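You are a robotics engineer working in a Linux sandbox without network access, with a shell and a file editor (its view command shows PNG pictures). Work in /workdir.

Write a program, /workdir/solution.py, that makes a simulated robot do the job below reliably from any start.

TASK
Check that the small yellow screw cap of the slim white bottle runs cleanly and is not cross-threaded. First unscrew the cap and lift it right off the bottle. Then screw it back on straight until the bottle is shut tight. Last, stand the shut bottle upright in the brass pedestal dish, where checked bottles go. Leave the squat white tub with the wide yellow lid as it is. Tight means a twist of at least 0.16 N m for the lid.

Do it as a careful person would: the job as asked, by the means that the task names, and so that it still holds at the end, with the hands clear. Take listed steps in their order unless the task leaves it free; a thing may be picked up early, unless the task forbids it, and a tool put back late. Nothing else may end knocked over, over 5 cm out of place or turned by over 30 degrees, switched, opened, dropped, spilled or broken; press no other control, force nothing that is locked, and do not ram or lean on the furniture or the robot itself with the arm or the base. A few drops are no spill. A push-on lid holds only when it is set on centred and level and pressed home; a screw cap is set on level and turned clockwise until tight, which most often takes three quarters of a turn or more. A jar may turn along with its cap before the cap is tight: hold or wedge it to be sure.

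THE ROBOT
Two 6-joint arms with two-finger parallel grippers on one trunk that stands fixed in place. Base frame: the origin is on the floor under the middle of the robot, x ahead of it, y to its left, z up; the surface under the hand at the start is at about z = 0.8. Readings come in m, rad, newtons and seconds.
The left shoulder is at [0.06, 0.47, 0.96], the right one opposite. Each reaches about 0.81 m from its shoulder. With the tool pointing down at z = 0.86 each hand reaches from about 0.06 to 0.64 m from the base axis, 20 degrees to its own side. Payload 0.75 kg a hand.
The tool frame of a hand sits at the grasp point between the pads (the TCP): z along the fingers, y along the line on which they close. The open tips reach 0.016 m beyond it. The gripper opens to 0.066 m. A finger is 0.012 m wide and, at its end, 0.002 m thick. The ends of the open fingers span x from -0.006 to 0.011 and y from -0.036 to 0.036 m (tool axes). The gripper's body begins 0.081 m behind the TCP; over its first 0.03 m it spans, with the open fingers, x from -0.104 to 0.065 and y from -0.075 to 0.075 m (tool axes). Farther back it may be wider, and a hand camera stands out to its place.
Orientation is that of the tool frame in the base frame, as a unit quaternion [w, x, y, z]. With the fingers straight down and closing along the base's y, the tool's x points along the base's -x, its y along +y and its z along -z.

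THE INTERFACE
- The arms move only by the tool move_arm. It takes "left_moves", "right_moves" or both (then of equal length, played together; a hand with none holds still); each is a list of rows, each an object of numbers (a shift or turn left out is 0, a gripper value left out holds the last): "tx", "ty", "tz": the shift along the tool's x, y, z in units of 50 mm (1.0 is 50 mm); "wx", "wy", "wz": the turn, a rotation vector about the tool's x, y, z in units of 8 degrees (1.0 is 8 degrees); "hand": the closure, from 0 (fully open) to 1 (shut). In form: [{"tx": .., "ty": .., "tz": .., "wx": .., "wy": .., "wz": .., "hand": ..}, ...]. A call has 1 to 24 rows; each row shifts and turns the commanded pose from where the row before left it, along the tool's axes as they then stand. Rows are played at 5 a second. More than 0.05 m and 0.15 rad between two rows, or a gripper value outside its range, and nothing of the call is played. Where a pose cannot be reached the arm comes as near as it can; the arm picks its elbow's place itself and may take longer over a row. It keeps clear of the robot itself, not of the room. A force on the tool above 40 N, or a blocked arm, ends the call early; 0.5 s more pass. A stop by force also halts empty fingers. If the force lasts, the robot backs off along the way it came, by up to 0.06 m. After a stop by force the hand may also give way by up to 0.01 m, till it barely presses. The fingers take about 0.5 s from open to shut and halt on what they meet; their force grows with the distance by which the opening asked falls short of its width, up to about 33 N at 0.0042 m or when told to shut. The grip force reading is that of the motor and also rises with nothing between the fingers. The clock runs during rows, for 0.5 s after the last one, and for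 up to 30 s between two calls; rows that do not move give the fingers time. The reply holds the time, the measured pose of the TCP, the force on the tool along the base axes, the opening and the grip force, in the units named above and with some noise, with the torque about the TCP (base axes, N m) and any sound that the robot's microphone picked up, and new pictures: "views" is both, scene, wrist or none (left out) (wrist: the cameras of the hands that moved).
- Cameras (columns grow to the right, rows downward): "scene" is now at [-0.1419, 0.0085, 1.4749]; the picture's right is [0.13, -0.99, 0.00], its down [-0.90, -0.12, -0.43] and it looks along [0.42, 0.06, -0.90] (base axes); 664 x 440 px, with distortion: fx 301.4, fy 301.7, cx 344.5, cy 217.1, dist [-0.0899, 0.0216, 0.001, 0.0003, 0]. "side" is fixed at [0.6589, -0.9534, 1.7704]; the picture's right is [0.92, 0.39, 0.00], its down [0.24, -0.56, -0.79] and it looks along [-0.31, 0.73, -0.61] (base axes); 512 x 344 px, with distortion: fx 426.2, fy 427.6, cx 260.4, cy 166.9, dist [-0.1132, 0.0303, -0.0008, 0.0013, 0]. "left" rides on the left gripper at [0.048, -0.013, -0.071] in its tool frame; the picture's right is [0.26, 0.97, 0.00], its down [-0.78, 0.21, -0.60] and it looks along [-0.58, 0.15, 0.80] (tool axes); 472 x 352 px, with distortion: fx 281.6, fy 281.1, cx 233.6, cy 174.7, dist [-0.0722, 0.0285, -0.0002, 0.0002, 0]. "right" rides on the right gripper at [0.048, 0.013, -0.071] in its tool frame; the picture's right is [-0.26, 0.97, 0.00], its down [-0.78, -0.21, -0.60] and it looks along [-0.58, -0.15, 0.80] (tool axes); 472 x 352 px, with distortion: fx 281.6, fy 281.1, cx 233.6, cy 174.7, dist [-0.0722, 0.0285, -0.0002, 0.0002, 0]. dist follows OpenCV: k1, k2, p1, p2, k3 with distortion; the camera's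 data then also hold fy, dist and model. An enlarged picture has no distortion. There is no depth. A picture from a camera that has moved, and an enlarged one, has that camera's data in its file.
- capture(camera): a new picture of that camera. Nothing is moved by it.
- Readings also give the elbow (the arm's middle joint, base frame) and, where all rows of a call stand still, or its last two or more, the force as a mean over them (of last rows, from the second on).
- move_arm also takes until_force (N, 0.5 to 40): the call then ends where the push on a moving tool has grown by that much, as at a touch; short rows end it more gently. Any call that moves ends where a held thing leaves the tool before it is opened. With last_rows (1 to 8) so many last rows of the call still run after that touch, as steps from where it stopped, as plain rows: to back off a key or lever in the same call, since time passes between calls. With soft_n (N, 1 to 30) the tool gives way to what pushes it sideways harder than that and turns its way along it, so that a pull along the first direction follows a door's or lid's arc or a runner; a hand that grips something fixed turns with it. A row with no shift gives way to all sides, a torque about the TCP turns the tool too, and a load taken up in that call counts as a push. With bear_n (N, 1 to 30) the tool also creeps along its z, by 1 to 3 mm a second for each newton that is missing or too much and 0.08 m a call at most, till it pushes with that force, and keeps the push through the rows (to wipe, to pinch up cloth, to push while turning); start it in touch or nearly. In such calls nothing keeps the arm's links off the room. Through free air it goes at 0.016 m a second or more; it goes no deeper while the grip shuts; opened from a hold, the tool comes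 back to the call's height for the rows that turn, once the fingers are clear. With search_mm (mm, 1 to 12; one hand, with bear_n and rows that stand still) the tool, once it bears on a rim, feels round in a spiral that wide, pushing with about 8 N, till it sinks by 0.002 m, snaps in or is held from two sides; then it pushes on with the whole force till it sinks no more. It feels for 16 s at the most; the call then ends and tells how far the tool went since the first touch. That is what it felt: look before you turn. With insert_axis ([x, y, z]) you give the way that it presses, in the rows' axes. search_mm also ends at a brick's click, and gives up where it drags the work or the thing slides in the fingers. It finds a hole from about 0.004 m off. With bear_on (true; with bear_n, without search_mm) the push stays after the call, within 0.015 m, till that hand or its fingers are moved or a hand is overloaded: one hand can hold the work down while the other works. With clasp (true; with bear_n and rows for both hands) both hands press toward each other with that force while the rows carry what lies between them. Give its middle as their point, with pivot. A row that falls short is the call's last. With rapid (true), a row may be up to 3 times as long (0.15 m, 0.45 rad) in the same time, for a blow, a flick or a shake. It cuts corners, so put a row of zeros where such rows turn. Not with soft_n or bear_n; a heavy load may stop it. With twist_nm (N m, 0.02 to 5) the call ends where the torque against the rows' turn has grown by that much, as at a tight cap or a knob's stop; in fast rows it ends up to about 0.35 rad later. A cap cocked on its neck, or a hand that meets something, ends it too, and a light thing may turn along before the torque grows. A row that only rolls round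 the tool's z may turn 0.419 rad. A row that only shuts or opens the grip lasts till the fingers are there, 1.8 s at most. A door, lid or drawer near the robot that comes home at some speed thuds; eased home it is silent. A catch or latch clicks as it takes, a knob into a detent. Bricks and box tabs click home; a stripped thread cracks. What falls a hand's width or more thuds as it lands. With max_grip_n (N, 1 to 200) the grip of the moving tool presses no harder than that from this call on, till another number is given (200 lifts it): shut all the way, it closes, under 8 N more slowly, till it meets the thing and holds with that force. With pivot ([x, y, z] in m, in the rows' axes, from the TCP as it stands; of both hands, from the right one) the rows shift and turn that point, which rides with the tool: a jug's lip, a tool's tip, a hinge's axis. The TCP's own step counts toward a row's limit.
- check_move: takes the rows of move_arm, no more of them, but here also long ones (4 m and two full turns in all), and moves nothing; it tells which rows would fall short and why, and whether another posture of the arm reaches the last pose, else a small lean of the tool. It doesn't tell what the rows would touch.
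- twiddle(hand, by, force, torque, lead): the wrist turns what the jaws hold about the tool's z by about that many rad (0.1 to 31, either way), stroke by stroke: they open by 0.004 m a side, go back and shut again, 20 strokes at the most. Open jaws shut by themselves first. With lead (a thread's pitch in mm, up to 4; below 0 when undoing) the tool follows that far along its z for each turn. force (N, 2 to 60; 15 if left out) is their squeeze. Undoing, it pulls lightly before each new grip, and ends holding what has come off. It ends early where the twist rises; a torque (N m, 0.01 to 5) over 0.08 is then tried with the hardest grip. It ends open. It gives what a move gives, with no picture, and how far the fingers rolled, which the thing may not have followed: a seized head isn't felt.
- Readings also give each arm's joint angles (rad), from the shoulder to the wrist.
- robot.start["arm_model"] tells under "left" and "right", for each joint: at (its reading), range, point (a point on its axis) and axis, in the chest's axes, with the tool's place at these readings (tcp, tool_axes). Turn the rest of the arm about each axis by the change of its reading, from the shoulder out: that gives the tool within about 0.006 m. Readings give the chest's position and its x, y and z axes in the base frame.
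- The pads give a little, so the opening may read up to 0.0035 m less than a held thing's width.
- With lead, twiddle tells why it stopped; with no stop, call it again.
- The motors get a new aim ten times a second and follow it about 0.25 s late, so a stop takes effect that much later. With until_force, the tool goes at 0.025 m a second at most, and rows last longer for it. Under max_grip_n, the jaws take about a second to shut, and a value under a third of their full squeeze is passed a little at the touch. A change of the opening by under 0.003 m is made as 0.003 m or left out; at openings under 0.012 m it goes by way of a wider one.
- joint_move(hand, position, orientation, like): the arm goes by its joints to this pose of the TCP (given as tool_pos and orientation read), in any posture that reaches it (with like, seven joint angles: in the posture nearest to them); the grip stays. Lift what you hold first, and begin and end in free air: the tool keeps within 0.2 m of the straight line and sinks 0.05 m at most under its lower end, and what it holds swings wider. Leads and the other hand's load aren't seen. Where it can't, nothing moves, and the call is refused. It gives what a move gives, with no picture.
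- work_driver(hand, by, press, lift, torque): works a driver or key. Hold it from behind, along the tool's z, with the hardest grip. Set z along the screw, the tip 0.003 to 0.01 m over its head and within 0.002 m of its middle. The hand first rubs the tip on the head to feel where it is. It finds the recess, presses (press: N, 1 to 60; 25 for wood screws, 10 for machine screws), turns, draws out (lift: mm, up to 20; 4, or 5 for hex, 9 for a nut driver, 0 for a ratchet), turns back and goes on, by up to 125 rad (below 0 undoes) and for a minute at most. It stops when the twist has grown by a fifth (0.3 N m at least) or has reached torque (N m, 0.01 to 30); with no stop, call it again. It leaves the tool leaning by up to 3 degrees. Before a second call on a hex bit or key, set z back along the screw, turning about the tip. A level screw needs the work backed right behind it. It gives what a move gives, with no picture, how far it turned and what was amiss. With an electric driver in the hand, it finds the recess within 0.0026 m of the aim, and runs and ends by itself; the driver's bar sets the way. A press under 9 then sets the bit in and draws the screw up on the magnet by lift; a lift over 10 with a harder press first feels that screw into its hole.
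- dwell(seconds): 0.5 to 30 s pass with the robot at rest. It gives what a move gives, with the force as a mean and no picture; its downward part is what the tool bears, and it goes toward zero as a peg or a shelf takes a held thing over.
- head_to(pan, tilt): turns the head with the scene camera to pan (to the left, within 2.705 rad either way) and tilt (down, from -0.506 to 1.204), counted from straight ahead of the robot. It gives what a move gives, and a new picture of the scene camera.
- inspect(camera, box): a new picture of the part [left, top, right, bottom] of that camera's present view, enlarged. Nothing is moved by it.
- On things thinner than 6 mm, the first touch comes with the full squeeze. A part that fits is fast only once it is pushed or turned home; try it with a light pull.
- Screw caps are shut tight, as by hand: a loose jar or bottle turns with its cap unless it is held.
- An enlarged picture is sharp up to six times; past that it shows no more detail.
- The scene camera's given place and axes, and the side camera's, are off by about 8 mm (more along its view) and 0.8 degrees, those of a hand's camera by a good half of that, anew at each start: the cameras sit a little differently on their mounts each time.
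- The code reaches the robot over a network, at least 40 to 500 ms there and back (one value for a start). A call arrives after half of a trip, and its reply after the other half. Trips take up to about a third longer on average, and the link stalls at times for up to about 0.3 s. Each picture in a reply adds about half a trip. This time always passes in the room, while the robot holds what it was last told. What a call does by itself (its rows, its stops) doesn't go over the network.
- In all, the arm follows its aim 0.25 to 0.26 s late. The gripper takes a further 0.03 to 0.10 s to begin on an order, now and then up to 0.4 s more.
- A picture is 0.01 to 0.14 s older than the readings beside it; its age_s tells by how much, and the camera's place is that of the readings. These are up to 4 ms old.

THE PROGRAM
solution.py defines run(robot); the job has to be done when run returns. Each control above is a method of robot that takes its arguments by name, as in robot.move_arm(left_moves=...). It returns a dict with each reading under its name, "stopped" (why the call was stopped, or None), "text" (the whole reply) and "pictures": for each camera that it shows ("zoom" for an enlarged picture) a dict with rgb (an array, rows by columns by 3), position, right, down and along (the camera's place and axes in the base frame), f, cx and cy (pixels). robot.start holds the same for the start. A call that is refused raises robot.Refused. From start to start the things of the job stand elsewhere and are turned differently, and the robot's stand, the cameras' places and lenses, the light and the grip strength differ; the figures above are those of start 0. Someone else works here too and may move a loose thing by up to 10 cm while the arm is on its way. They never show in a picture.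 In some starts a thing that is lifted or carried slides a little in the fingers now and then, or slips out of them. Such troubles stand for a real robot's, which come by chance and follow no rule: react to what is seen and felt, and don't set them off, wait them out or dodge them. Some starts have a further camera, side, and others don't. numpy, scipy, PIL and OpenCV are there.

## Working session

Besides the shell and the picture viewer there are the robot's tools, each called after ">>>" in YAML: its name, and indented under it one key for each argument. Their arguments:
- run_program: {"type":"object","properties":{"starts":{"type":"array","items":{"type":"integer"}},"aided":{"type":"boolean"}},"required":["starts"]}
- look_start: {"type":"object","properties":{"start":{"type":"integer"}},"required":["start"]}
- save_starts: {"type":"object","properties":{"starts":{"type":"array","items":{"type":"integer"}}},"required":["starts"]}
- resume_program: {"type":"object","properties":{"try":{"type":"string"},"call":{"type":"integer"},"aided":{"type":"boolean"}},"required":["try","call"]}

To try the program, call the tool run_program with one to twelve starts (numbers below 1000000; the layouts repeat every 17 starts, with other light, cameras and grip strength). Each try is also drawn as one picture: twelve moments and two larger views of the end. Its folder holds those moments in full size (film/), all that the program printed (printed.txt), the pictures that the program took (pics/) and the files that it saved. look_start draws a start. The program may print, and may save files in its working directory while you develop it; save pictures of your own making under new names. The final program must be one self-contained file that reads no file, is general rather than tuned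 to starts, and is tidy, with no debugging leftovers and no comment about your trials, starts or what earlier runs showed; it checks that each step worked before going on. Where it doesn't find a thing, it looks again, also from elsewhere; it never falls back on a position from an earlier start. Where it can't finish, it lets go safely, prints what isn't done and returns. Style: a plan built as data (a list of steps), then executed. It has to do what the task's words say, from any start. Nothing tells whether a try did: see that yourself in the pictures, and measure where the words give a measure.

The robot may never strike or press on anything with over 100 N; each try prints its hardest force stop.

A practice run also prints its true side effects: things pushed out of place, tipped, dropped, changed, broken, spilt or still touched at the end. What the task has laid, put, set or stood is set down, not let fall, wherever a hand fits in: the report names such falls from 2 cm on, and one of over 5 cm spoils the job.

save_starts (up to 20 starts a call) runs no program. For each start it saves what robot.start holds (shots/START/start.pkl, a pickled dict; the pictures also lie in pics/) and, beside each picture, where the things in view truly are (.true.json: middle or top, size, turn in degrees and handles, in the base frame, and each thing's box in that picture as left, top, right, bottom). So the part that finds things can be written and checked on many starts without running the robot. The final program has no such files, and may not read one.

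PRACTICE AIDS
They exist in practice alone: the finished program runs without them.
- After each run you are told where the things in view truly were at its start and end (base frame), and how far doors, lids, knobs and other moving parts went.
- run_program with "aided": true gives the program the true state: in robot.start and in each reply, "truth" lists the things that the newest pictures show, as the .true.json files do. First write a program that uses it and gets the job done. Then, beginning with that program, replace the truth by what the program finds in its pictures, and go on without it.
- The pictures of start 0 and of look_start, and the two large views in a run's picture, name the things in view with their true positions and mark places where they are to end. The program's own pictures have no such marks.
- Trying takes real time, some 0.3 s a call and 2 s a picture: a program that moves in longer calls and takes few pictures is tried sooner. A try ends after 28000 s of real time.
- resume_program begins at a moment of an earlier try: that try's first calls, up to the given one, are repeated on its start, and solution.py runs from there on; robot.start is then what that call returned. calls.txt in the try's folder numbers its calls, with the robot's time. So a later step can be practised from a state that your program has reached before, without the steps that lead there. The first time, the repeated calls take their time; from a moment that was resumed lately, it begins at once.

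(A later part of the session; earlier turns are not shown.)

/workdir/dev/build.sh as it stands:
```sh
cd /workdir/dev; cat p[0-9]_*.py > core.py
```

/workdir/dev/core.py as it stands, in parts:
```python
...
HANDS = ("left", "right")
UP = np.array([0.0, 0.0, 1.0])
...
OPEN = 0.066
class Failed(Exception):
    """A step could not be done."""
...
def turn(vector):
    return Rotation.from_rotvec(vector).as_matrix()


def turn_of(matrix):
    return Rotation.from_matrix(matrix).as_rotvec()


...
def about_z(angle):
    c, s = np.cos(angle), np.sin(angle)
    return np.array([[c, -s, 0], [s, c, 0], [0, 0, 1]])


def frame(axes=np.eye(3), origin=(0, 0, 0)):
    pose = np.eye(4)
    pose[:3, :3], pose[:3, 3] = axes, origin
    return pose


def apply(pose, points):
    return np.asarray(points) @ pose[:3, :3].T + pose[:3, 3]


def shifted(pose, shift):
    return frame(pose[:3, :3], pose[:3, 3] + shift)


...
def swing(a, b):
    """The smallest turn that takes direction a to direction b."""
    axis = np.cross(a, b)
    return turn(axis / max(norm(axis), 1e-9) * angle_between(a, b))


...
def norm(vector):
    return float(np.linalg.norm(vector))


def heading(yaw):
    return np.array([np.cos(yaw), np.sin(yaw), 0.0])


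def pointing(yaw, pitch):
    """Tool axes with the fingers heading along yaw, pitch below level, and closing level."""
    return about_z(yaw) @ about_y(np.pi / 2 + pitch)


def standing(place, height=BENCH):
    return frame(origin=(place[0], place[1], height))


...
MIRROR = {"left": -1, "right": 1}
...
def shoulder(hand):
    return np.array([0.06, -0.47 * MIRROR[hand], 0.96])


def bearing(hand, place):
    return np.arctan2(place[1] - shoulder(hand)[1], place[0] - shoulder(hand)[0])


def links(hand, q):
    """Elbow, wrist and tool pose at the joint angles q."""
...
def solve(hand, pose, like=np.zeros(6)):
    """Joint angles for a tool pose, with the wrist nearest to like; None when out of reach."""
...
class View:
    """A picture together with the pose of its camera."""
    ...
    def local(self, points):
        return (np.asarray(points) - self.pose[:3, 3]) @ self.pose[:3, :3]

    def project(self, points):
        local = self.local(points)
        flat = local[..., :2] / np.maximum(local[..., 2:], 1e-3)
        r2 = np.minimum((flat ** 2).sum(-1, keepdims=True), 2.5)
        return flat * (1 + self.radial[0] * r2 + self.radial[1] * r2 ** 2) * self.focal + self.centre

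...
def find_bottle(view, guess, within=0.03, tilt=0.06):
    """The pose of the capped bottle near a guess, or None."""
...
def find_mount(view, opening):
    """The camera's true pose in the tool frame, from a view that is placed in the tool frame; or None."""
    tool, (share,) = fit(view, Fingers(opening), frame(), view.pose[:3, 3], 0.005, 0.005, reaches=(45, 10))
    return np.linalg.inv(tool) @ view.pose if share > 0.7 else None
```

View /workdir/start0/pics/000_scene.png

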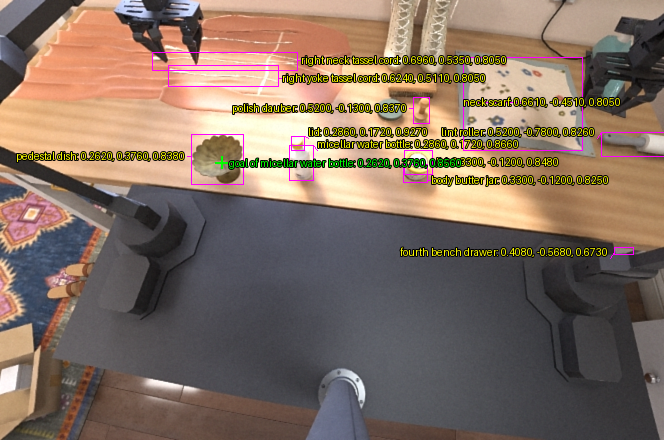

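```bash
cd /workdir; ls runs/004_start0 runs/004_start0/film | head -40; cat runs/004_start0/out.txt | cut -c1-300 | head -80; nproc
```

```text
runs/004_start0:
calls.txt
film
film.png
log.pkl
out.txt
pics
printed.txt
solution.py

runs/004_start0/film:
00_0s.png
01_1s.png
02_13s.png
03_18s.png
04_23s.png
05_29s.png
06_42s.png
07_48s.png
08_53s.png
09_58s.png
10_69s.png
11_72s.png
 r t 6.0 p [0.2576 0.0865 0.9635] dp [ 1.5 -0.6 -2.5] q6 -0.009 F [2.7, 4.0, 6.7] M [-0.46, 0.1, 0.04] w 0.066 0.1 B ([0.286, 0.172, 0.866], 171.0, 0) C ([0.286, 0.172, 0.927], 171.0, 0) 
settle 0 [-0.1 -1.1 -1.1] [-1.4 -1.8  3.3 -4.7  4.9  0.1]
settle 1 [-1.  -0.7 -3.4] [ 1.8  4.8  2.9  2.8 -2.7 -0.6]
settle 2 [-1.2 -0.5 -3.9] [ 1.4  4.7  1.4 -1.5  3.2  3.8]
settle 3 [ 1.4 -0.6 -2.4] [-2.   4.7 -0.5  2.7 -0.9  1.3]
approach r t 11.1 p [0.2575 0.0865 0.8936] dp [ -2.4  -6.  -28.9] q6 0.002 F [0.4, -1.4, -6.6] M [-0.42, 0.12, 0.06] w 0.066 0.1 B ([0.286, 0.172, 0.866], 171.0, 0) C ([0.286, 0.172, 0.927], 171.0, 0) 
settle 0 [-0.7 -1.  -1.6] [ 0.4  1.5  4.2 -0.3 -4.6 -2.9]
settle 1 [-0.4 -0.1 -1.4] [ 1.9  0.8 -0.7  7.2  6.1 -8. ]
settle 2 [-1.7  0.6 -0.8] [  0.9   0.6  -1.2 -10.    4.4   7.7]
settle 3 [-0.2  0.5 -0.3] [-0.3  1.3 -2.3 -4.3  1.8 -2.2]
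approach r t 16.4 p [0.2626 0.1065 0.8657] dp [ -3.2  -4.5 -23.3] q6 -0.005 F [-0.8, -2.8, -2.0] M [-0.4, 0.09, 0.02] w 0.066 0.0 B ([0.286, 0.172, 0.866], 171.0, 0) C ([0.286, 0.172, 0.927], 171.0, 0) 
settle 0 [ 0.6 -1.6 -3.8] [-0.5  4.8  3.7  7.1 -3.6  0.9]
settle 1 [-0.2  0.4 -3. ] [ 0.2  4.4 -4.8 -2.2 10.6 -2.1]
settle 2 [-0.2  0.6 -1.8] [-0.1  3.9 -4.2 -4.2  5.1 -2.7]
settle 3 [ 0.2 -0.9 -3.1] [-0.3  4.   1.4  2.5 -0.1  1.3]
approach r t 21.5 p [0.2729 0.1334 0.8629] dp [ -1.6  -3.  -27.1] q6 0.000 F [5.4, 15.8, -7.0] M [-0.43, 0.06, 0.09] w 0.066 0.0 B ([0.286, 0.172, 0.866], 171.0, 0) C ([0.286, 0.172, 0.927], 171.0, 0) 
settle 0 [-0.3 -1.6 -4.4] [-0.7  4.2  5.7 -2.9 -4.2  7.5]
settle 1 [ 0.6  0.  -2.4] [  0.8   4.2  -3.5  12.3   5.1 -15.3]
settle 2 [-0.3  0.4 -1.4] [ -1.2   3.3  -2.6 -14.    1.1  12.3]
settle 3 [ 0.4 -0.8 -2.1] [ 0.2  2.9  2.2  8.9 -4.1 -5.5]
approach r t 26.6 p [0.2864 0.1712 0.8639] dp [  0.2  -3.6 -26.4] q6 -0.007 F [4.9, 11.9, -4.7] M [-0.24, 0.03, 0.06] w 0.066 0.0 B ([0.285, 0.174, 0.866], 175.0, 0) C ([0.285, 0.174, 0.927], 175.0, 0) 
held r t 28.9 p [0.2854 0.1713 0.864 ] dp [ -0.8  -3.5 -26.3] q6 -0.007 F [4.0, 11.5, 0.2] M [-0.32, 0.16, -0.08] w 0.0458 32.9 B ([0.276, 0.177, 0.867], 178.0, 1) C ([0.275, 0.177, 0.928], 178.0, 1) 
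settle 0 [ 0.  -0.9  2.1] [ 1.5  0.6 -8.  -0.   7.4  1.5]
settle 1 [-0.3  0.5 -1. ] [-0.6  0.1  3.3  0.9 -1.6 -0.9]
settle 2 [ 0.4 -0.3 -0.1] [ 0.1  0.5 -0.3 -0.9 -2.   0.4]
every row is in reach
every row is in reach
settle 0 [ 0.7 -0.6  2. ] [ 0.8 -2.8 -3.3 -2.6  0.3 -6.5]
settle 1 [-0.1  0.5 -1.2] [-1.3  0.7  3.3  1.4 -2.5  0.3]
settle 2 [-0.1  0.6 -0.6] [ 0.1  1.5  0.1 -1.7  2.5  2.7]
settle 3 [ 0.  -0.1 -0.3] [ 0.2  2.3 -2.  -0.2  2.5  2.3]
settle 0 [-0.2  0.1  2.1] [ 0.2 -5.  -0.9  0.2  3.  -3.7]
settle 1 [ 0.  -0.6 -0.2] [ 0.9 -0.   0.7  0.2 -3.6 -3. ]
 l t 43.4 p [0.286  0.1714 0.9328] dp [-0.4  1.1  0.6] q6 -2.602 F [0.9, -1.4, 5.7] M [0.27, 0.18, -0.06] w 0.066 0.2 B ([0.275, 0.176, 0.867], 178.0, 1) C ([0.275, 0.176, 0.928], 178.0, 1) 
cap l t 45.4 p [0.2857 0.1718 0.9317] dp [-0.7  1.5 -0.5] q6 -2.602 F [-5.6, 6.6, 0.5] M [-0.32, -0.27, -0.05] w 0.0205 33.0 B ([0.275, 0.176, 0.867], 178.0, 1) C ([0.275, 0.177, 0.928], 178.0, 1) 
undo l t 46.3 p [0.2858 0.1715 0.9316] dp [-0.6  1.2 -0.6] q6 -2.585 F [1.3, -3.3, 8.1] M [0.35, 0.25, -0.24] w 0.0204 33.1 B ([0.275, 0.176, 0.867], 178.0, 1) C ([0.275, 0.177, 0.928], 178.0, 1) 
undo l t 47.1 p [0.2855 0.1716 0.9315] dp [-0.9  1.3 -0.7] q6 -2.562 F [-2.4, 3.2, 3.5] M [0.11, 0.01, -0.3] w 0.0203 32.4 B ([0.275, 0.176, 0.867], 179.0, 1) C ([0.274, 0.176, 0.928], 179.0, 1) 
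undo l t 48.1 p [0.286  0.1715 0.9315] dp [-0.4  1.2 -0.7] q6 -2.527 F [-2.4, 4.0, 4.0] M [-0.11, -0.01, -0.21] w 0.0199 33.0 B ([0.274, 0.175, 0.867], 179.0, 1) C ([0.274, 0.176, 0.928], 179.0, 1) 
undo l t 48.9 p [0.2862 0.1717 0.9315] dp [-0.2  1.4 -0.7] q6 -2.498 F [-3.0, 5.6, 2.6] M [-0.24, -0.08, -0.22] w 0.0198 33.3 B ([0.274, 0.175, 0.867], 179.0, 1) C ([0.274, 0.176, 0.928], 179.0, 1) 
undo l t 49.9 p [0.2867 0.1718 0.9315] dp [ 0.3  1.5 -0.7] q6 -2.463 F [-1.2, 2.2, 5.4] M [-0.06, 0.04, -0.17] w 0.0192 32.8 B ([0.274, 0.175, 0.867], 179.0, 1) C ([0.274, 0.175, 0.928], 179.0, 1) 
undo l t 50.7 p [0.2871 0.1719 0.9315] dp [ 0.7  1.6 -0.8] q6 -2.440 F [3.7, -3.0, 9.5] M [0.3, 0.34, -0.23] w 0.0189 32.9 B ([0.274, 0.175, 0.867], 179.0, 1) C ([0.274, 0.175, 0.928], 180.0, 1) 
undo l t 51.5 p [0.2874 0.1722 0.9313] dp [ 1.   1.9 -1. ] q6 -2.410 F [1.1, 2.4, 4.8] M [-0.05, -0.1, -0.32] w 0.0187 32.9 B ([0.274, 0.175, 0.867], 179.0, 1) C ([0.274, 0.175, 0.928], 180.0, 0) 
undo l t 52.5 p [0.2882 0.1729 0.9315] dp [ 1.8  2.6 -0.8] q6 -2.358 F [0.1, 4.7, 5.2] M [0.08, -0.05, -0.08] w 0.0177 33.5 B ([0.274, 0.175, 0.867], 179.0, 1) C ([0.274, 0.175, 0.928], 179.0, 1) 
undo l t 53.3 p [0.2895 0.1737 0.9315] dp [ 3.1  3.4 -0.8] q6 -2.272 F [-0.4, 8.0, 5.5] M [-0.24, -0.04, -0.1] w 0.0164 33.1 B ([0.274, 0.175, 0.867], 179.0, 1) C ([0.274, 0.175, 0.928], 179.0, 1) 
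undo l t 54.7 p [0.2905 0.174  0.932 ] dp [ 4.1  3.7 -0.4] q6 -2.164 F [1.6, -1.5, 2.1] M [0.18, 0.25, -0.01] w 0.0 25.1 B ([0.271, 0.176, 0.867], 180.0, 2) C ([0.269, 0.174, 0.928], 180.0, 2) stopped in row 1 (left hand): the held thing left the tool; the commanded pose is now the measured one
     >> ['stopped in row 1 (left hand): the held thing left the tool; the commanded pose is now the measured one']
undo l t 55.5 p [0.2908 0.1743 0.932 ] dp [ 4.4  4.  -0.4] q6 -2.072 F [0.2, 0.1, 1.0] M [-0.04, -0.11, -0.08] w 0.0 24.9 B ([0.271, 0.176, 0.867], 180.0, 2) C ([0.269, 0.174, 0.928], 180.0, 3) 
undo l t 56.3 p [0.2926 0.176  0.9317] dp [ 6.2  5.7 -0.9] q6 -1.782 F [-0.2, 2.6, 0.2] M [-0.34, -0.12, -0.01] w 0.0 25.6 B ([0.271, 0.176, 0.867], 180.0, 3) C ([0.269, 0.174, 0.928], 180.0, 3) 
undo l t 57.4 p [0.2944 0.1774 0.9319] dp [ 8.   7.1 -0.8] q6 -1.480 F [5.1, 0.4, 2.3] M [-0.18, 0.11, -0.04] w 0.0 25.6 B ([0.271, 0.176, 0.867], 180.0, 3) C ([0.268, 0.173, 0.928], 180.0, 3) 
undo l t 58.4 p [0.2945 0.1774 0.932 ] dp [ 8.1  7.1 -0.9] q6 -1.176 F [3.5, 0.7, 0.2] M [0.01, 0.03, -0.01] w 0.0 25.4 B ([0.271, 0.176, 0.867], 180.0, 3) C ([0.268, 0.173, 0.928], 180.0, 3) 
undo l t 59.4 p [0.2917 0.1755 0.9321] dp [ 5.3  5.2 -0.9] q6 -0.871 F [1.3, 0.6, 0.0] M [0.06, 0.11, 0.02] w 0.0 25.9 B ([0.27, 0.176, 0.867], 180.0, 3) C ([0.268, 0.173, 0.928], 180.0, 3) 
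undo l t 60.5 p [0.2909 0.1751 0.9317] dp [ 4.5  4.8 -1.4] q6 -0.569 F [-1.3, 3.4, -1.5] M [-0.1, 0.01, 0.01] w 0.0 25.2 B ([0.27, 0.176, 0.867], 180.0, 3) C ([0.268, 0.173, 0.928], 180.0, 3) 
undo l t 61.6 p [0.2914 0.1754 0.932 ] dp [ 5.   5.1 -1.3] q6 -0.279 F [2.2, -0.7, 1.2] M [0.21, 0.13, -0.06] w 0.0 25.8 B ([0.27, 0.176, 0.867], 180.0, 3) C ([0.268, 0.173, 0.928], 180.0, 3) 
undo l t 62.6 p [0.2935 0.1773 0.9321] dp [ 7.1  7.  -1.3] q6 0.016 F [2.0, 2.6, 1.1] M [-0.12, 0.04, -0.07] w 0.0 25.4 B ([0.27, 0.176, 0.867], 180.0, 4) C ([0.268, 0.173, 0.928], 180.0, 4) 
undo l t 63.8 p [0.2955 0.1789 0.932 ] dp [ 9.1  8.6 -1.6] q6 0.321 F [5.1, 3.4, 2.1] M [-0.37, -0.05, -0.1] w 0.0 25.1 B ([0.27, 0.175, 0.867], 180.0, 4) C ([0.268, 0.172, 0.928], 180.0, 4) 
undo l t 64.9 p [0.2941 0.1775 0.9322] dp [ 7.7  7.2 -1.5] q6 0.625 F [3.3, 0.0, 1.8] M [0.29, 0.15, -0.04] w 0.0 25.3 B ([0.27, 0.176, 0.868], 180.0, 4) C ([0.267, 0.172, 0.928], 180.0, 4) 
undo l t 65.9 p [0.2916 0.1757 0.9322] dp [ 5.2  5.4 -1.7] q6 0.923 F [1.2, 1.2, -0.6] M [0.22, 0.11, -0.04] w 0.0 24.9 B ([0.27, 0.176, 0.868], 180.0, 4) C ([0.267, 0.172, 0.928], 180.0, 4) 
undo l t 67.0 p [0.2916 0.1758 0.9322] dp [ 5.2  5.5 -1.8] q6 1.220 F [4.5, -1.8, 1.0] M [0.12, 0.22, 0.03] w 0.0 25.4 B ([0.27, 0.176, 0.868], 180.0, 4) C ([0.267, 0.172, 0.928], 180.0, 4) 
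undo l t 68.0 p [0.2936 0.177  0.9321] dp [ 7.2  6.7 -2. ] q6 1.518 F [4.9, 1.1, 0.6] M [-0.25, -0.01, -0.06] w 0.0 25.6 B ([0.27, 0.175, 0.868], 180.0, 5) C ([0.267, 0.172, 0.928], 180.0, 5) 
undo l t 69.0 p [0.2946 0.1782 0.9322] dp [ 8.2  7.9 -2.1] q6 1.826 F [4.5, 1.9, -0.3] M [0.03, 0.0, -0.04] w 0.0 25.7 B ([0.27, 0.175, 0.868], 180.0, 5) C ([0.267, 0.171, 0.928], 180.0, 5) 
undo l t 70.1 p [0.2925 0.1768 0.9324] dp [ 6.1  6.5 -2. ] q6 2.131 F [3.0, 1.0, -1.6] M [-0.03, -0.09, -0.05] w 0.0 25.7 B ([0.27, 0.176, 0.868], 180.0, 5) C ([0.266, 0.171, 0.928], 180.0, 5) 
undo l t 71.1 p [0.2905 0.1751 0.9325] dp [ 4.1  4.8 -2.1] q6 2.424 F [2.1, -1.4, -0.3] M [0.1, 0.0, -0.07] w 0.0 25.7 B ([0.27, 0.175, 0.868], 180.0, 5) C ([0.267, 0.171, 0.928], 180.0, 5) 
2
```

```bash
cd /workdir/dev; cat > p3_arm.py <<'EOF'


# ---------------------------------------------------------------- the robot

class Rig:
    """The robot's controls, its latest readings and its two arms."""

    def __init__(self, robot):
        self.robot = robot
        self.readings = robot.start
        self.arms = [Arm(self, hand) for hand in HANDS]

    def call(self, control, **arguments):
        try:
            reply = getattr(self.robot, control)(**arguments)
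        except self.robot.Refused as refusal:
            raise Failed(f"the robot refused {control}: {refusal}") from refusal
        if "left_tool_pos" in reply:
            self.readings = reply
        return reply

    def enlarge(self, camera, wide, point, half):
        """An enlarged view of what lies within half of a point of the wide view."""
        extent = wide.size / 2 * np.clip(2 * half * wide.focal[1] / wide.local(point)[2] / wide.size[1], 0.1, 1)
        middle = np.clip(wide.project(point), extent, wide.size - extent)
        box = [int(round(edge)) for edge in (*(middle - extent), *(middle + extent))]
        return View(self.call("inspect", camera=camera, box=box)["pictures"]["zoom"], wide.pose)


class Arm:
    """One arm.  Its poses are those of the readings; aim is the pose that it was last told to take."""

    def __init__(self, rig, hand):
        self.rig, self.hand = rig, hand
        self.aim = self.pose
        self.lens = View(rig.readings["pictures"][hand])
        self.mount = np.linalg.inv(self.pose) @ self.lens.pose

    def reading(self, name):
        return np.array(self.rig.readings[f"{self.hand}_{name}"])

    @property
    def pose(self):
        return frame(Rotation.from_quat(np.roll(self.reading("orientation"), -1)).as_matrix(), self.reading("tool_pos"))

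    @property
    def joints(self):
        return solve(self.hand, self.pose, np.delete(self.reading("joint angles"), 2))

    @property
    def width(self):
        return float(self.reading("gripper_width"))

    @property
    def twist(self):
        return float(self.reading("moment") @ self.pose[:3, 2])

    def play(self, rows, **options):
        """Play rows; tells why they were stopped, if they were."""
        for first in range(0, len(rows), 24):
            stopped = self.rig.call("move_arm", **{f"{self.hand}_moves": rows[first:first + 24]}, **options)["stopped"]
            if stopped:
                self.aim = self.pose
                return stopped
        return None

    def move(self, goal, stride=0.02, sweep=0.12, rest=0, **options):
        """Aim along a straight line at goal; tells why the move was stopped, if it was."""
        start, self.aim = self.aim, goal
        shift, spin = goal[:3, 3] - start[:3, 3], turn_of(start[:3, :3].T @ goal[:3, :3])
        count = int(max(norm(shift) / stride, norm(spin) / sweep)) + 1
        steps = [(*(shift @ start[:3, :3] @ turn(spin * k / count) / 0.05), *(spin / np.radians(8)))
                 for k in range(count)]
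        rows = [dict(zip(("tx", "ty", "tz", "wx", "wy", "wz"), (float(v) / count for v in step))) for step in steps]
        return self.play(rows + [{}] * rest, **options)

    def jump(self, goal):
        """Go by the joints through free air."""
        like = np.insert(solve(self.hand, goal), 2, 0)
        reply = self.rig.call("joint_move", hand=self.hand, position=goal[:3, 3].tolist(), like=like.tolist(),
                              orientation=np.roll(Rotation.from_matrix(goal[:3, :3]).as_quat(), 1).tolist())
        self.aim = self.pose if reply["stopped"] else goal
        return reply["stopped"]

    def grip(self, width, **options):
        return self.play([{"hand": float(1 - width / OPEN)}], **options)

    def slack(self, q):
        """How far friction and weight leave each joint from its aim, after moving up and after moving down."""
        elbow, _, pose = links(self.hand, q)
        outward = heading(MIRROR[self.hand] * q[0])
        load = pose[:3, 3] - 0.15 * pose[:3, 2]
        levers = [abs((load - joint) @ outward) for joint in (shoulder(self.hand), elbow)]
        return (np.array([-2, 2.5, 1, -2, -2, -3]) / 1000,
                np.array([2, 3 + 72 * levers[0], 46 * levers[1], 2, 3, 3]) / 1000)

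    def aim_for(self, goal):
        """The aim that should bring the joints to rest at goal."""
        q = self.joints
        wanted = solve(self.hand, goal, q)
        if wanted is None:
            raise Failed(f"the {self.hand} hand cannot reach its place")
        low, high = self.slack(wanted)
        lag, way = q - solve(self.hand, self.aim, q), wanted - q
        near = np.abs(way) < 0.03
        low, high = np.where(near, np.minimum(lag, low), low), np.where(near, np.maximum(lag, high), high)
        idle = np.abs(way) < np.array([0.8, 0.8, 1, 2.5, 1.5, 6]) / 1000
        return links(self.hand, wanted - np.where(idle, lag - way * 0, np.where(way > 0, low, high)))[2]

    def reach(self, goal, within=0.003, tries=6, **options):
        """Bring the reading of the tool to goal in spite of the joints' friction."""
        for _ in range(tries):
            stopped = self.move(self.aim_for(goal), rest=1, **options)
            if stopped:
                raise Failed(f"the {self.hand} arm was {stopped}")
            if miss(self.pose, goal) < within:
                break

    def look(self, point, half):
        """An enlarged view round a point from the hand's camera."""
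        self.lens.pose = self.pose @ self.mount
        return self.rig.enlarge(self.hand, self.lens, point, half)


def miss(pose, goal):
    """The distance between two poses, with a turn counted as the arc that it gives at 5 cm."""
    return max(norm(pose[:3, 3] - goal[:3, 3]), 0.05 * norm(turn_of(pose[:3, :3].T @ goal[:3, :3])))
EOF
sh build.sh
cat > spy.py <<'EOF'
"""dev only: wraps robot, logs every call"""
import numpy as np, pickle, time
np.set_printoptions(precision=4,suppress=True,linewidth=200)
_f=None
def P(*a):
    global _f
    if _f is None: _f=open('out.txt','w')
    print(*a,file=_f,flush=True)
def truth(r,name):
    for t in r.get('truth') or []:
        if name in t['name'] and 'centre' in t and (name!='lid' or t['size'][0]<.04) and not t['name'].startswith('goal'): return t
class Spy:
    def __init__(s,robot):
        s._r=robot; s.start=robot.start; s.Refused=robot.Refused; s.log=[]; s.tag=''; s.last=robot.start; s.T={}
        s._t(robot.start)
    def _t(s,r):
        for n in ('bottle','lid','dish'):
            t=truth(r,n)
            if t: s.T[n]=t
    def __getattr__(s,name):
        f=getattr(s._r,name)
        def g(**kw):
            r=f(**kw); s._t(r)
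            if 'left_tool_pos' in r: s.last=r
            s.log.append(dict(call=name,kw=kw,tag=s.tag,r=r,last={k:v for k,v in s.last.items() if k!='pictures'},T=dict(s.T)))
            x=[l for l in r['text'].split('\n') if l and not any(l.startswith(k) for k in('left_','right_','time','chest','head','left joints','right joints'))]
            if x and name not in('inspect','capture'): P('     >>',len(s.log),name,x)
            return r
        return g
    def save(s): pickle.dump(s.log,open('log.pkl','wb'))
    def st(s,arm,tag=''):
        f=lambda t: t and (t['centre'],t['yaw'],t['tilt'])
        P(len(s.log),tag,arm.hand[0],'t',s.last['time'],'p',arm.pose[:3,3],'dp',np.round((arm.pose[:3,3]-arm.aim[:3,3])*1e3,1),'q6 %.3f'%arm.joints[5],'F',arm.reading('ft_force'),'tw %.2f'%arm.twist,'w',arm.width,arm.reading('grasp_force'),'B',f(s.T.get('bottle')),'C',f(s.T.get('lid')))
EOF
cat > ../solution.py <<'EOF'
import sys; sys.path.insert(0,'/workdir/dev')
from core import *
from spy import *
def rel(arm,B,h):
    M=np.linalg.inv(arm.pose)@B
    return np.round(apply(M,[0,0,h])*1e3,1),np.round(M[:3,2],3)
def upright(B):
    return frame(swing(UP,B[:3,2]),B[:3,3])
def run(robot):
    S=Spy(robot); rig=Rig(S); L,Rr=rig.arms
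    b=np.array(S.T['bottle']['centre'])
    try:
        for a in rig.arms: a.move(shifted(a.aim,[0,0,1.1-a.aim[2,3]]),stride=.03)
        for a in rig.arms:
            a.jump(frame(pointing(0,np.pi/2),[.3,-.5*MIRROR[a.hand],1.1]))
            a.lens.pose=a.mount
            v=rig.enlarge(a.hand,a.lens,np.array([0,0,.005]),.045)
            m=find_mount(v,a.width); P(a.hand,'mount',np.round((m-a.mount)[:3,3]*1e3,1)); a.mount=m
        rig.call('head_to',pan=0,tilt=.9)
        top,side=(L,Rr) if b[1]>0 else (Rr,L)
        B=standing(b); yaw=bearing(side.hand,b)
        G=lambda B,back,z,pit: B@frame(pointing(yaw,np.radians(pit)),z*UP-back*heading(yaw))
        side.jump(G(B,.11,.22,50)); 
        for back,z,pit,w,t in ((.11,.17,50,.03,.06),(.09,.10,30,.01,.03),(.07,.066,15,.01,.03),(.035,.066,15,.005,.02)):
            side.reach(G(B,back,z,pit),within=.002)
            S.tag='side'
            v=side.look(apply(B,[0,0,.07]),.085); N=find_bottle(v,B,w,t)
            if N is not None: P('side',back,np.round((N[:3,3]+.066*N[:3,2]-b)*1e3,1),np.round(N[:3,2],3)); B=upright(N)
            else: P('side NONE')
        S.tag=''
        side.reach(G(B,.003,.066,15),within=.0015,stride=.01); S.st(side,'at')
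        side.grip(0,max_grip_n=8); S.st(side,'soft'); side.grip(0,max_grip_n=200); S.st(side,'held')
        b=np.array(S.T['bottle']['centre']); B=standing(b); y2=bearing(top.hand,b)
        roll=2.7
        H=lambda B,z,r: B@frame(pointing(y2,np.pi/2)@about_z(r),z*UP)
        top.jump(H(B,.22,0))
        top.move(H(B,.22,roll/2),sweep=.14);top.move(H(B,.22,roll),sweep=.14)
        for z in (.19,.165,.155,.133):
            top.reach(H(B,z,roll),within=.0006,stride=.01)
            S.tag='top'
            v=top.look(apply(B,[0,0,.10]),.05); N=find_bottle(v,B,.02,.05)
            if N is not None: P('top',z,rel(top,N,.127),np.round(N[:3,2],3)); B=upright(N)
            else: P('top NONE')
        S.tag=''
        top.reach(H(B,.133,roll),within=.0005); S.st(top,'at')
        top.grip(0); S.st(top,'grip')
        for i in range(24):
            d=.05 if i<8 else .3
            s=top.move(top.aim@frame(about_z(-d)),sweep=.15,views='wrist' if i%4==3 else 'none'); S.st(top,'undo')
            if s: break
    finally: S.save()
EOF
```

```text
(no output)
```

>>> run_program:
  starts: [0]
  aided: true

```text
start 0: the program ran to its end; ended at 84 s after 76 calls; force stops 0; side effects: nail remover is still touched; nail remover/cap is still touched; picture: runs/008_start0/film.png
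truly, at the start (base frame, m): micellar water bottle middle [0.286, 0.172, 0.866], turned 171.0 degrees; pedestal dish top [0.262, 0.376, 0.856], turned 107.0 degrees; pedestal dish middle [0.262, 0.376, 0.838], turned 107.0 degrees; lid middle [0.286, 0.172, 0.927], turned 171.0 degrees; neck scarf middle [0.661, -0.451, 0.805], its own corners [[0.482, -0.262, 0.809], [0.478, -0.609, 0.805], [0.82, -0.625, 0.812], [0.825, -0.279, 0.805]], 100% lying open; fourth bench drawer middle [0.408, -0.568, 0.673], slid to 0.0 (shut 0.0, open 0.34); right yoke tassel cord middle [0.624, 0.511, 0.805]; lid middle [0.33, -0.12, 0.848], turned -90.0 degrees; polish dauber middle [0.52, -0.13, 0.837], turned -90.0 degrees; body butter jar middle [0.33, -0.12, 0.825], turned -90.0 degrees; lint roller middle [0.52, -0.78, 0.826], turned -90.0 degrees; right neck tassel cord middle [0.696, 0.535, 0.805]
truly, at the end (base frame, m): micellar water bottle middle [0.284, 0.171, 0.87], turned 173.0 degrees; pedestal dish top [0.262, 0.376, 0.856], turned 107.0 degrees; lid middle [0.285, 0.171, 0.934], turned 109.0 degrees; pedestal dish middle [0.262, 0.376, 0.838], turned 107.0 degrees; lid middle [0.33, -0.12, 0.848], turned -90.0 degrees; body butter jar middle [0.33, -0.12, 0.825], turned -90.0 degrees; polish lid middle [0.53, -0.04, 0.815], turned -90.0 degrees; polish tin middle [0.53, -0.04, 0.808], turned -90.0 degrees; polish dauber middle [0.52, -0.13, 0.837], turned -90.0 degrees; shoe brush middle [0.625, -0.1, 0.82], turned -85.0 degrees
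truly, parts that move: fourth bench drawer slides from 0 (shut) to 340 (open) mm: 0 at the start, 0 to 0 on the way, 0 at the end; second bench drawer slides from 0 (shut) to 340 (open) mm: 0 at the start, 0 to 0 on the way, 0 at the end
```

```bash
cd /workdir/runs/008_start0; cut -c1-260 out.txt
```

```text
left mount [-1.8  0.1  2.6]
right mount [-0.6 -0.   5.5]
side 0.11 [ 3.5 -6.9 -4.3] [-0.009  0.008  1.   ]
side 0.09 [ 7.  -9.5 -6.1] [-0.005  0.03   1.   ]
side NONE
side NONE
23 at r t 23.6 p [0.2918 0.1601 0.8595] dp [ -0.8  -4.2 -34.4] q6 0.002 F [  5.6  13.4 -10.4] tw -0.04 w 0.066 0.2 B ([0.286, 0.172, 0.866], 171.0, 0) C ([0.286, 0.172, 0.927], 171.0, 0)
24 soft r t 25.8 p [0.2917 0.1601 0.86  ] dp [ -0.9  -4.2 -33.9] q6 0.002 F [ 4.3 11.5 -2. ] tw -0.06 w 0.0468 5.4 B ([0.285, 0.172, 0.867], 172.0, 0) C ([0.284, 0.172, 0.928], 172.0, 0)
25 held r t 27.2 p [0.2917 0.1597 0.8603] dp [ -0.9  -4.6 -33.6] q6 0.002 F [ 4.5 10.8 -2.5] tw -0.07 w 0.0461 31.4 B ([0.284, 0.172, 0.867], 172.0, 0) C ([0.284, 0.172, 0.928], 172.0, 0)
top 0.19 (array([-3.5,  3.3, 57.9]), array([ 0.022, -0.036, -0.999])) [0.038 0.021 0.999]
top 0.165 (array([ 1.2, -0.3, 36.9]), array([-0.002,  0.003, -1.   ])) [0.036 0.022 0.999]
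top 0.155 (array([-0.2, -0.4, 26.9]), array([ 0.003,  0.004, -1.   ])) [0.035 0.017 0.999]
top 0.133 (array([ 0.4, -1. ,  5.3]), array([ 0.005,  0.003, -1.   ])) [0.035 0.015 0.999]
51 at l t 57.4 p [0.2821 0.1713 0.941 ] dp [-3.   1.9 -4.7] q6 -2.727 F [-9.1 10.8 -3.1] tw 0.01 w 0.066 0.0 B ([0.284, 0.173, 0.872], 172.0, 0) C ([0.283, 0.172, 0.933], 172.0, 0)
52 grip l t 58.6 p [0.2824 0.1712 0.9412] dp [-2.7  1.8 -4.5] q6 -2.727 F [-8.1  8.4  0. ] tw -0.04 w 0.0263 33.0 B ([0.284, 0.173, 0.872], 172.0, 0) C ([0.284, 0.172, 0.933], 172.0, 0)
53 undo l t 59.5 p [0.2825 0.171  0.9412] dp [-2.6  1.6 -4.5] q6 -2.694 F [-6.   7.6  0.1] tw 0.31 w 0.0263 33.3 B ([0.284, 0.172, 0.872], 173.0, 0) C ([0.284, 0.172, 0.933], 174.0, 0)
54 undo l t 60.3 p [0.2826 0.171  0.9413] dp [-2.5  1.6 -4.4] q6 -2.656 F [-6.6  6.8  0.8] tw 0.33 w 0.0263 33.0 B ([0.284, 0.172, 0.872], 173.0, 0) C ([0.284, 0.172, 0.933], 176.0, 0)
55 undo l t 61.1 p [0.2826 0.171  0.9414] dp [-2.5  1.6 -4.3] q6 -2.606 F [-10.1  10.1   0.4] tw 0.39 w 0.0263 33.4 B ([0.284, 0.172, 0.872], 173.0, 0) C ([0.284, 0.172, 0.933], 179.0, 0)
56 undo l t 62.0 p [0.2828 0.171  0.9414] dp [-2.3  1.6 -4.3] q6 -2.553 F [-2.8  2.9  1.9] tw 0.32 w 0.0263 33.1 B ([0.284, 0.172, 0.872], 173.0, 0) C ([0.284, 0.172, 0.933], -178.0, 0)
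57 undo l t 62.9 p [0.2829 0.171  0.9414] dp [-2.2  1.6 -4.3] q6 -2.507 F [-2.7  1.3  1.6] tw 0.26 w 0.0263 32.7 B ([0.284, 0.172, 0.872], 173.0, 0) C ([0.284, 0.172, 0.933], -175.0, 0)
58 undo l t 63.7 p [0.283  0.171  0.9415] dp [-2.1  1.6 -4.2] q6 -2.451 F [-4.   2.9  2.3] tw 0.27 w 0.0263 33.0 B ([0.284, 0.172, 0.872], 173.0, 0) C ([0.284, 0.172, 0.933], -172.0, 0)
59 undo l t 64.5 p [0.283  0.171  0.9415] dp [-2.1  1.6 -4.2] q6 -2.397 F [-3.2  1.8  1.9] tw 0.19 w 0.0263 32.9 B ([0.284, 0.172, 0.872], 173.0, 0) C ([0.284, 0.172, 0.933], -169.0, 0)
60 undo l t 65.4 p [0.2831 0.171  0.9415] dp [-2.   1.6 -4.2] q6 -2.346 F [-1.   0.1  2.6] tw 0.13 w 0.0263 33.1 B ([0.284, 0.172, 0.872], 173.0, 0) C ([0.284, 0.172, 0.933], -166.0, 1)
61 undo l t 66.7 p [0.283  0.1711 0.9416] dp [-2.1  1.7 -4.1] q6 -2.036 F [-2.2  1.5  2.6] tw 0.10 w 0.0263 32.7 B ([0.284, 0.172, 0.872], 173.0, 1) C ([0.284, 0.171, 0.933], -149.0, 1)
62 undo l t 67.9 p [0.2831 0.1711 0.9417] dp [-2.   1.7 -4. ] q6 -1.737 F [-5.5  6.3  0.4] tw 0.03 w 0.0263 32.5 B ([0.284, 0.172, 0.872], 173.0, 1) C ([0.284, 0.171, 0.934], -131.0, 1)
63 undo l t 69.2 p [0.2833 0.1709 0.9418] dp [-1.8  1.5 -3.9] q6 -1.435 F [-2.3  1.9  4.7] tw 0.02 w 0.0263 33.1 B ([0.285, 0.172, 0.872], 173.0, 1) C ([0.284, 0.171, 0.934], -114.0, 1)
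64 undo l t 70.4 p [0.2831 0.1708 0.9421] dp [-2.   1.4 -3.6] q6 -1.132 F [-7.5  8.6 -0.8] tw 0.02 w 0.0263 33.2 B ([0.285, 0.172, 0.872], 173.0, 1) C ([0.285, 0.171, 0.934], -97.0, 1)
65 undo l t 71.7 p [0.2831 0.1706 0.9421] dp [-2.   1.2 -3.6] q6 -0.833 F [ 0.  -1.4  5.3] tw 0.09 w 0.0263 32.8 B ([0.285, 0.171, 0.872], 173.0, 1) C ([0.285, 0.171, 0.934], -80.0, 1)
66 undo l t 72.7 p [0.283  0.1706 0.9422] dp [-2.1  1.2 -3.5] q6 -0.534 F [-3.   2.7  1.9] tw 0.00 w 0.0263 33.4 B ([0.285, 0.171, 0.871], 173.0, 1) C ([0.285, 0.17, 0.934], -63.0, 1)
67 undo l t 73.8 p [0.2829 0.1705 0.9423] dp [-2.2  1.1 -3.4] q6 -0.235 F [-2.2  2.   3.3] tw 0.06 w 0.0263 32.9 B ([0.285, 0.171, 0.871], 173.0, 1) C ([0.285, 0.17, 0.934], -46.0, 1)
68 undo l t 74.9 p [0.2827 0.1703 0.9423] dp [-2.4  0.9 -3.4] q6 0.067 F [ 0.8 -1.1  4.1] tw 0.09 w 0.0263 33.0 B ([0.285, 0.171, 0.871], 173.0, 1) C ([0.285, 0.17, 0.934], -28.0, 1)
69 undo l t 76.0 p [0.2827 0.1703 0.9422] dp [-2.4  0.9 -3.5] q6 0.362 F [-1.3  1.1  5. ] tw 0.05 w 0.0263 33.3 B ([0.285, 0.171, 0.871], 173.0, 1) C ([0.285, 0.17, 0.934], -11.0, 1)
70 undo l t 77.0 p [0.2826 0.1701 0.9423] dp [-2.5  0.7 -3.4] q6 0.665 F [-7.9  7.1  0.4] tw -0.01 w 0.0263 33.1 B ([0.285, 0.171, 0.871], 173.0, 1) C ([0.285, 0.17, 0.934], 6.0, 1)
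71 undo l t 78.3 p [0.2826 0.1699 0.9424] dp [-2.5  0.5 -3.3] q6 0.963 F [-5.   4.2  2.1] tw 0.07 w 0.0263 33.1 B ([0.285, 0.171, 0.871], 173.0, 1) C ([0.285, 0.17, 0.934], 23.0, 1)
72 undo l t 79.3 p [0.2829 0.1696 0.9425] dp [-2.2  0.2 -3.2] q6 1.258 F [-1.3 -0.9  4.5] tw 0.06 w 0.0263 33.3 B ([0.285, 0.171, 0.871], 173.0, 1) C ([0.285, 0.17, 0.934], 40.0, 1)
73 undo l t 80.4 p [0.283  0.1695 0.9426] dp [-2.1  0.1 -3.1] q6 1.558 F [-4.9  2.9  1. ] tw 0.07 w 0.0263 32.7 B ([0.285, 0.171, 0.871], 173.0, 1) C ([0.285, 0.17, 0.934], 57.0, 1)
74 undo l t 81.5 p [0.2832 0.1694 0.9426] dp [-1.9  0.  -3.1] q6 1.863 F [ 0.6 -1.2  4.9] tw -0.01 w 0.0263 32.8 B ([0.285, 0.171, 0.87], 173.0, 1) C ([0.285, 0.17, 0.934], 75.0, 1)
75 undo l t 82.5 p [0.2834 0.1696 0.9426] dp [-1.7  0.2 -3.1] q6 2.158 F [-3.2  2.   2.1] tw 0.10 w 0.0263 33.2 B ([0.285, 0.171, 0.87], 173.0, 0) C ([0.285, 0.171, 0.934], 92.0, 1)
76 undo l t 83.5 p [0.2833 0.1695 0.9425] dp [-1.8  0.1 -3.2] q6 2.465 F [-1.1 -0.6  3.7] tw -0.02 w 0.0263 32.7 B ([0.284, 0.171, 0.87], 173.0, 0) C ([0.285, 0.171, 0.934], 109.0, 0)
```

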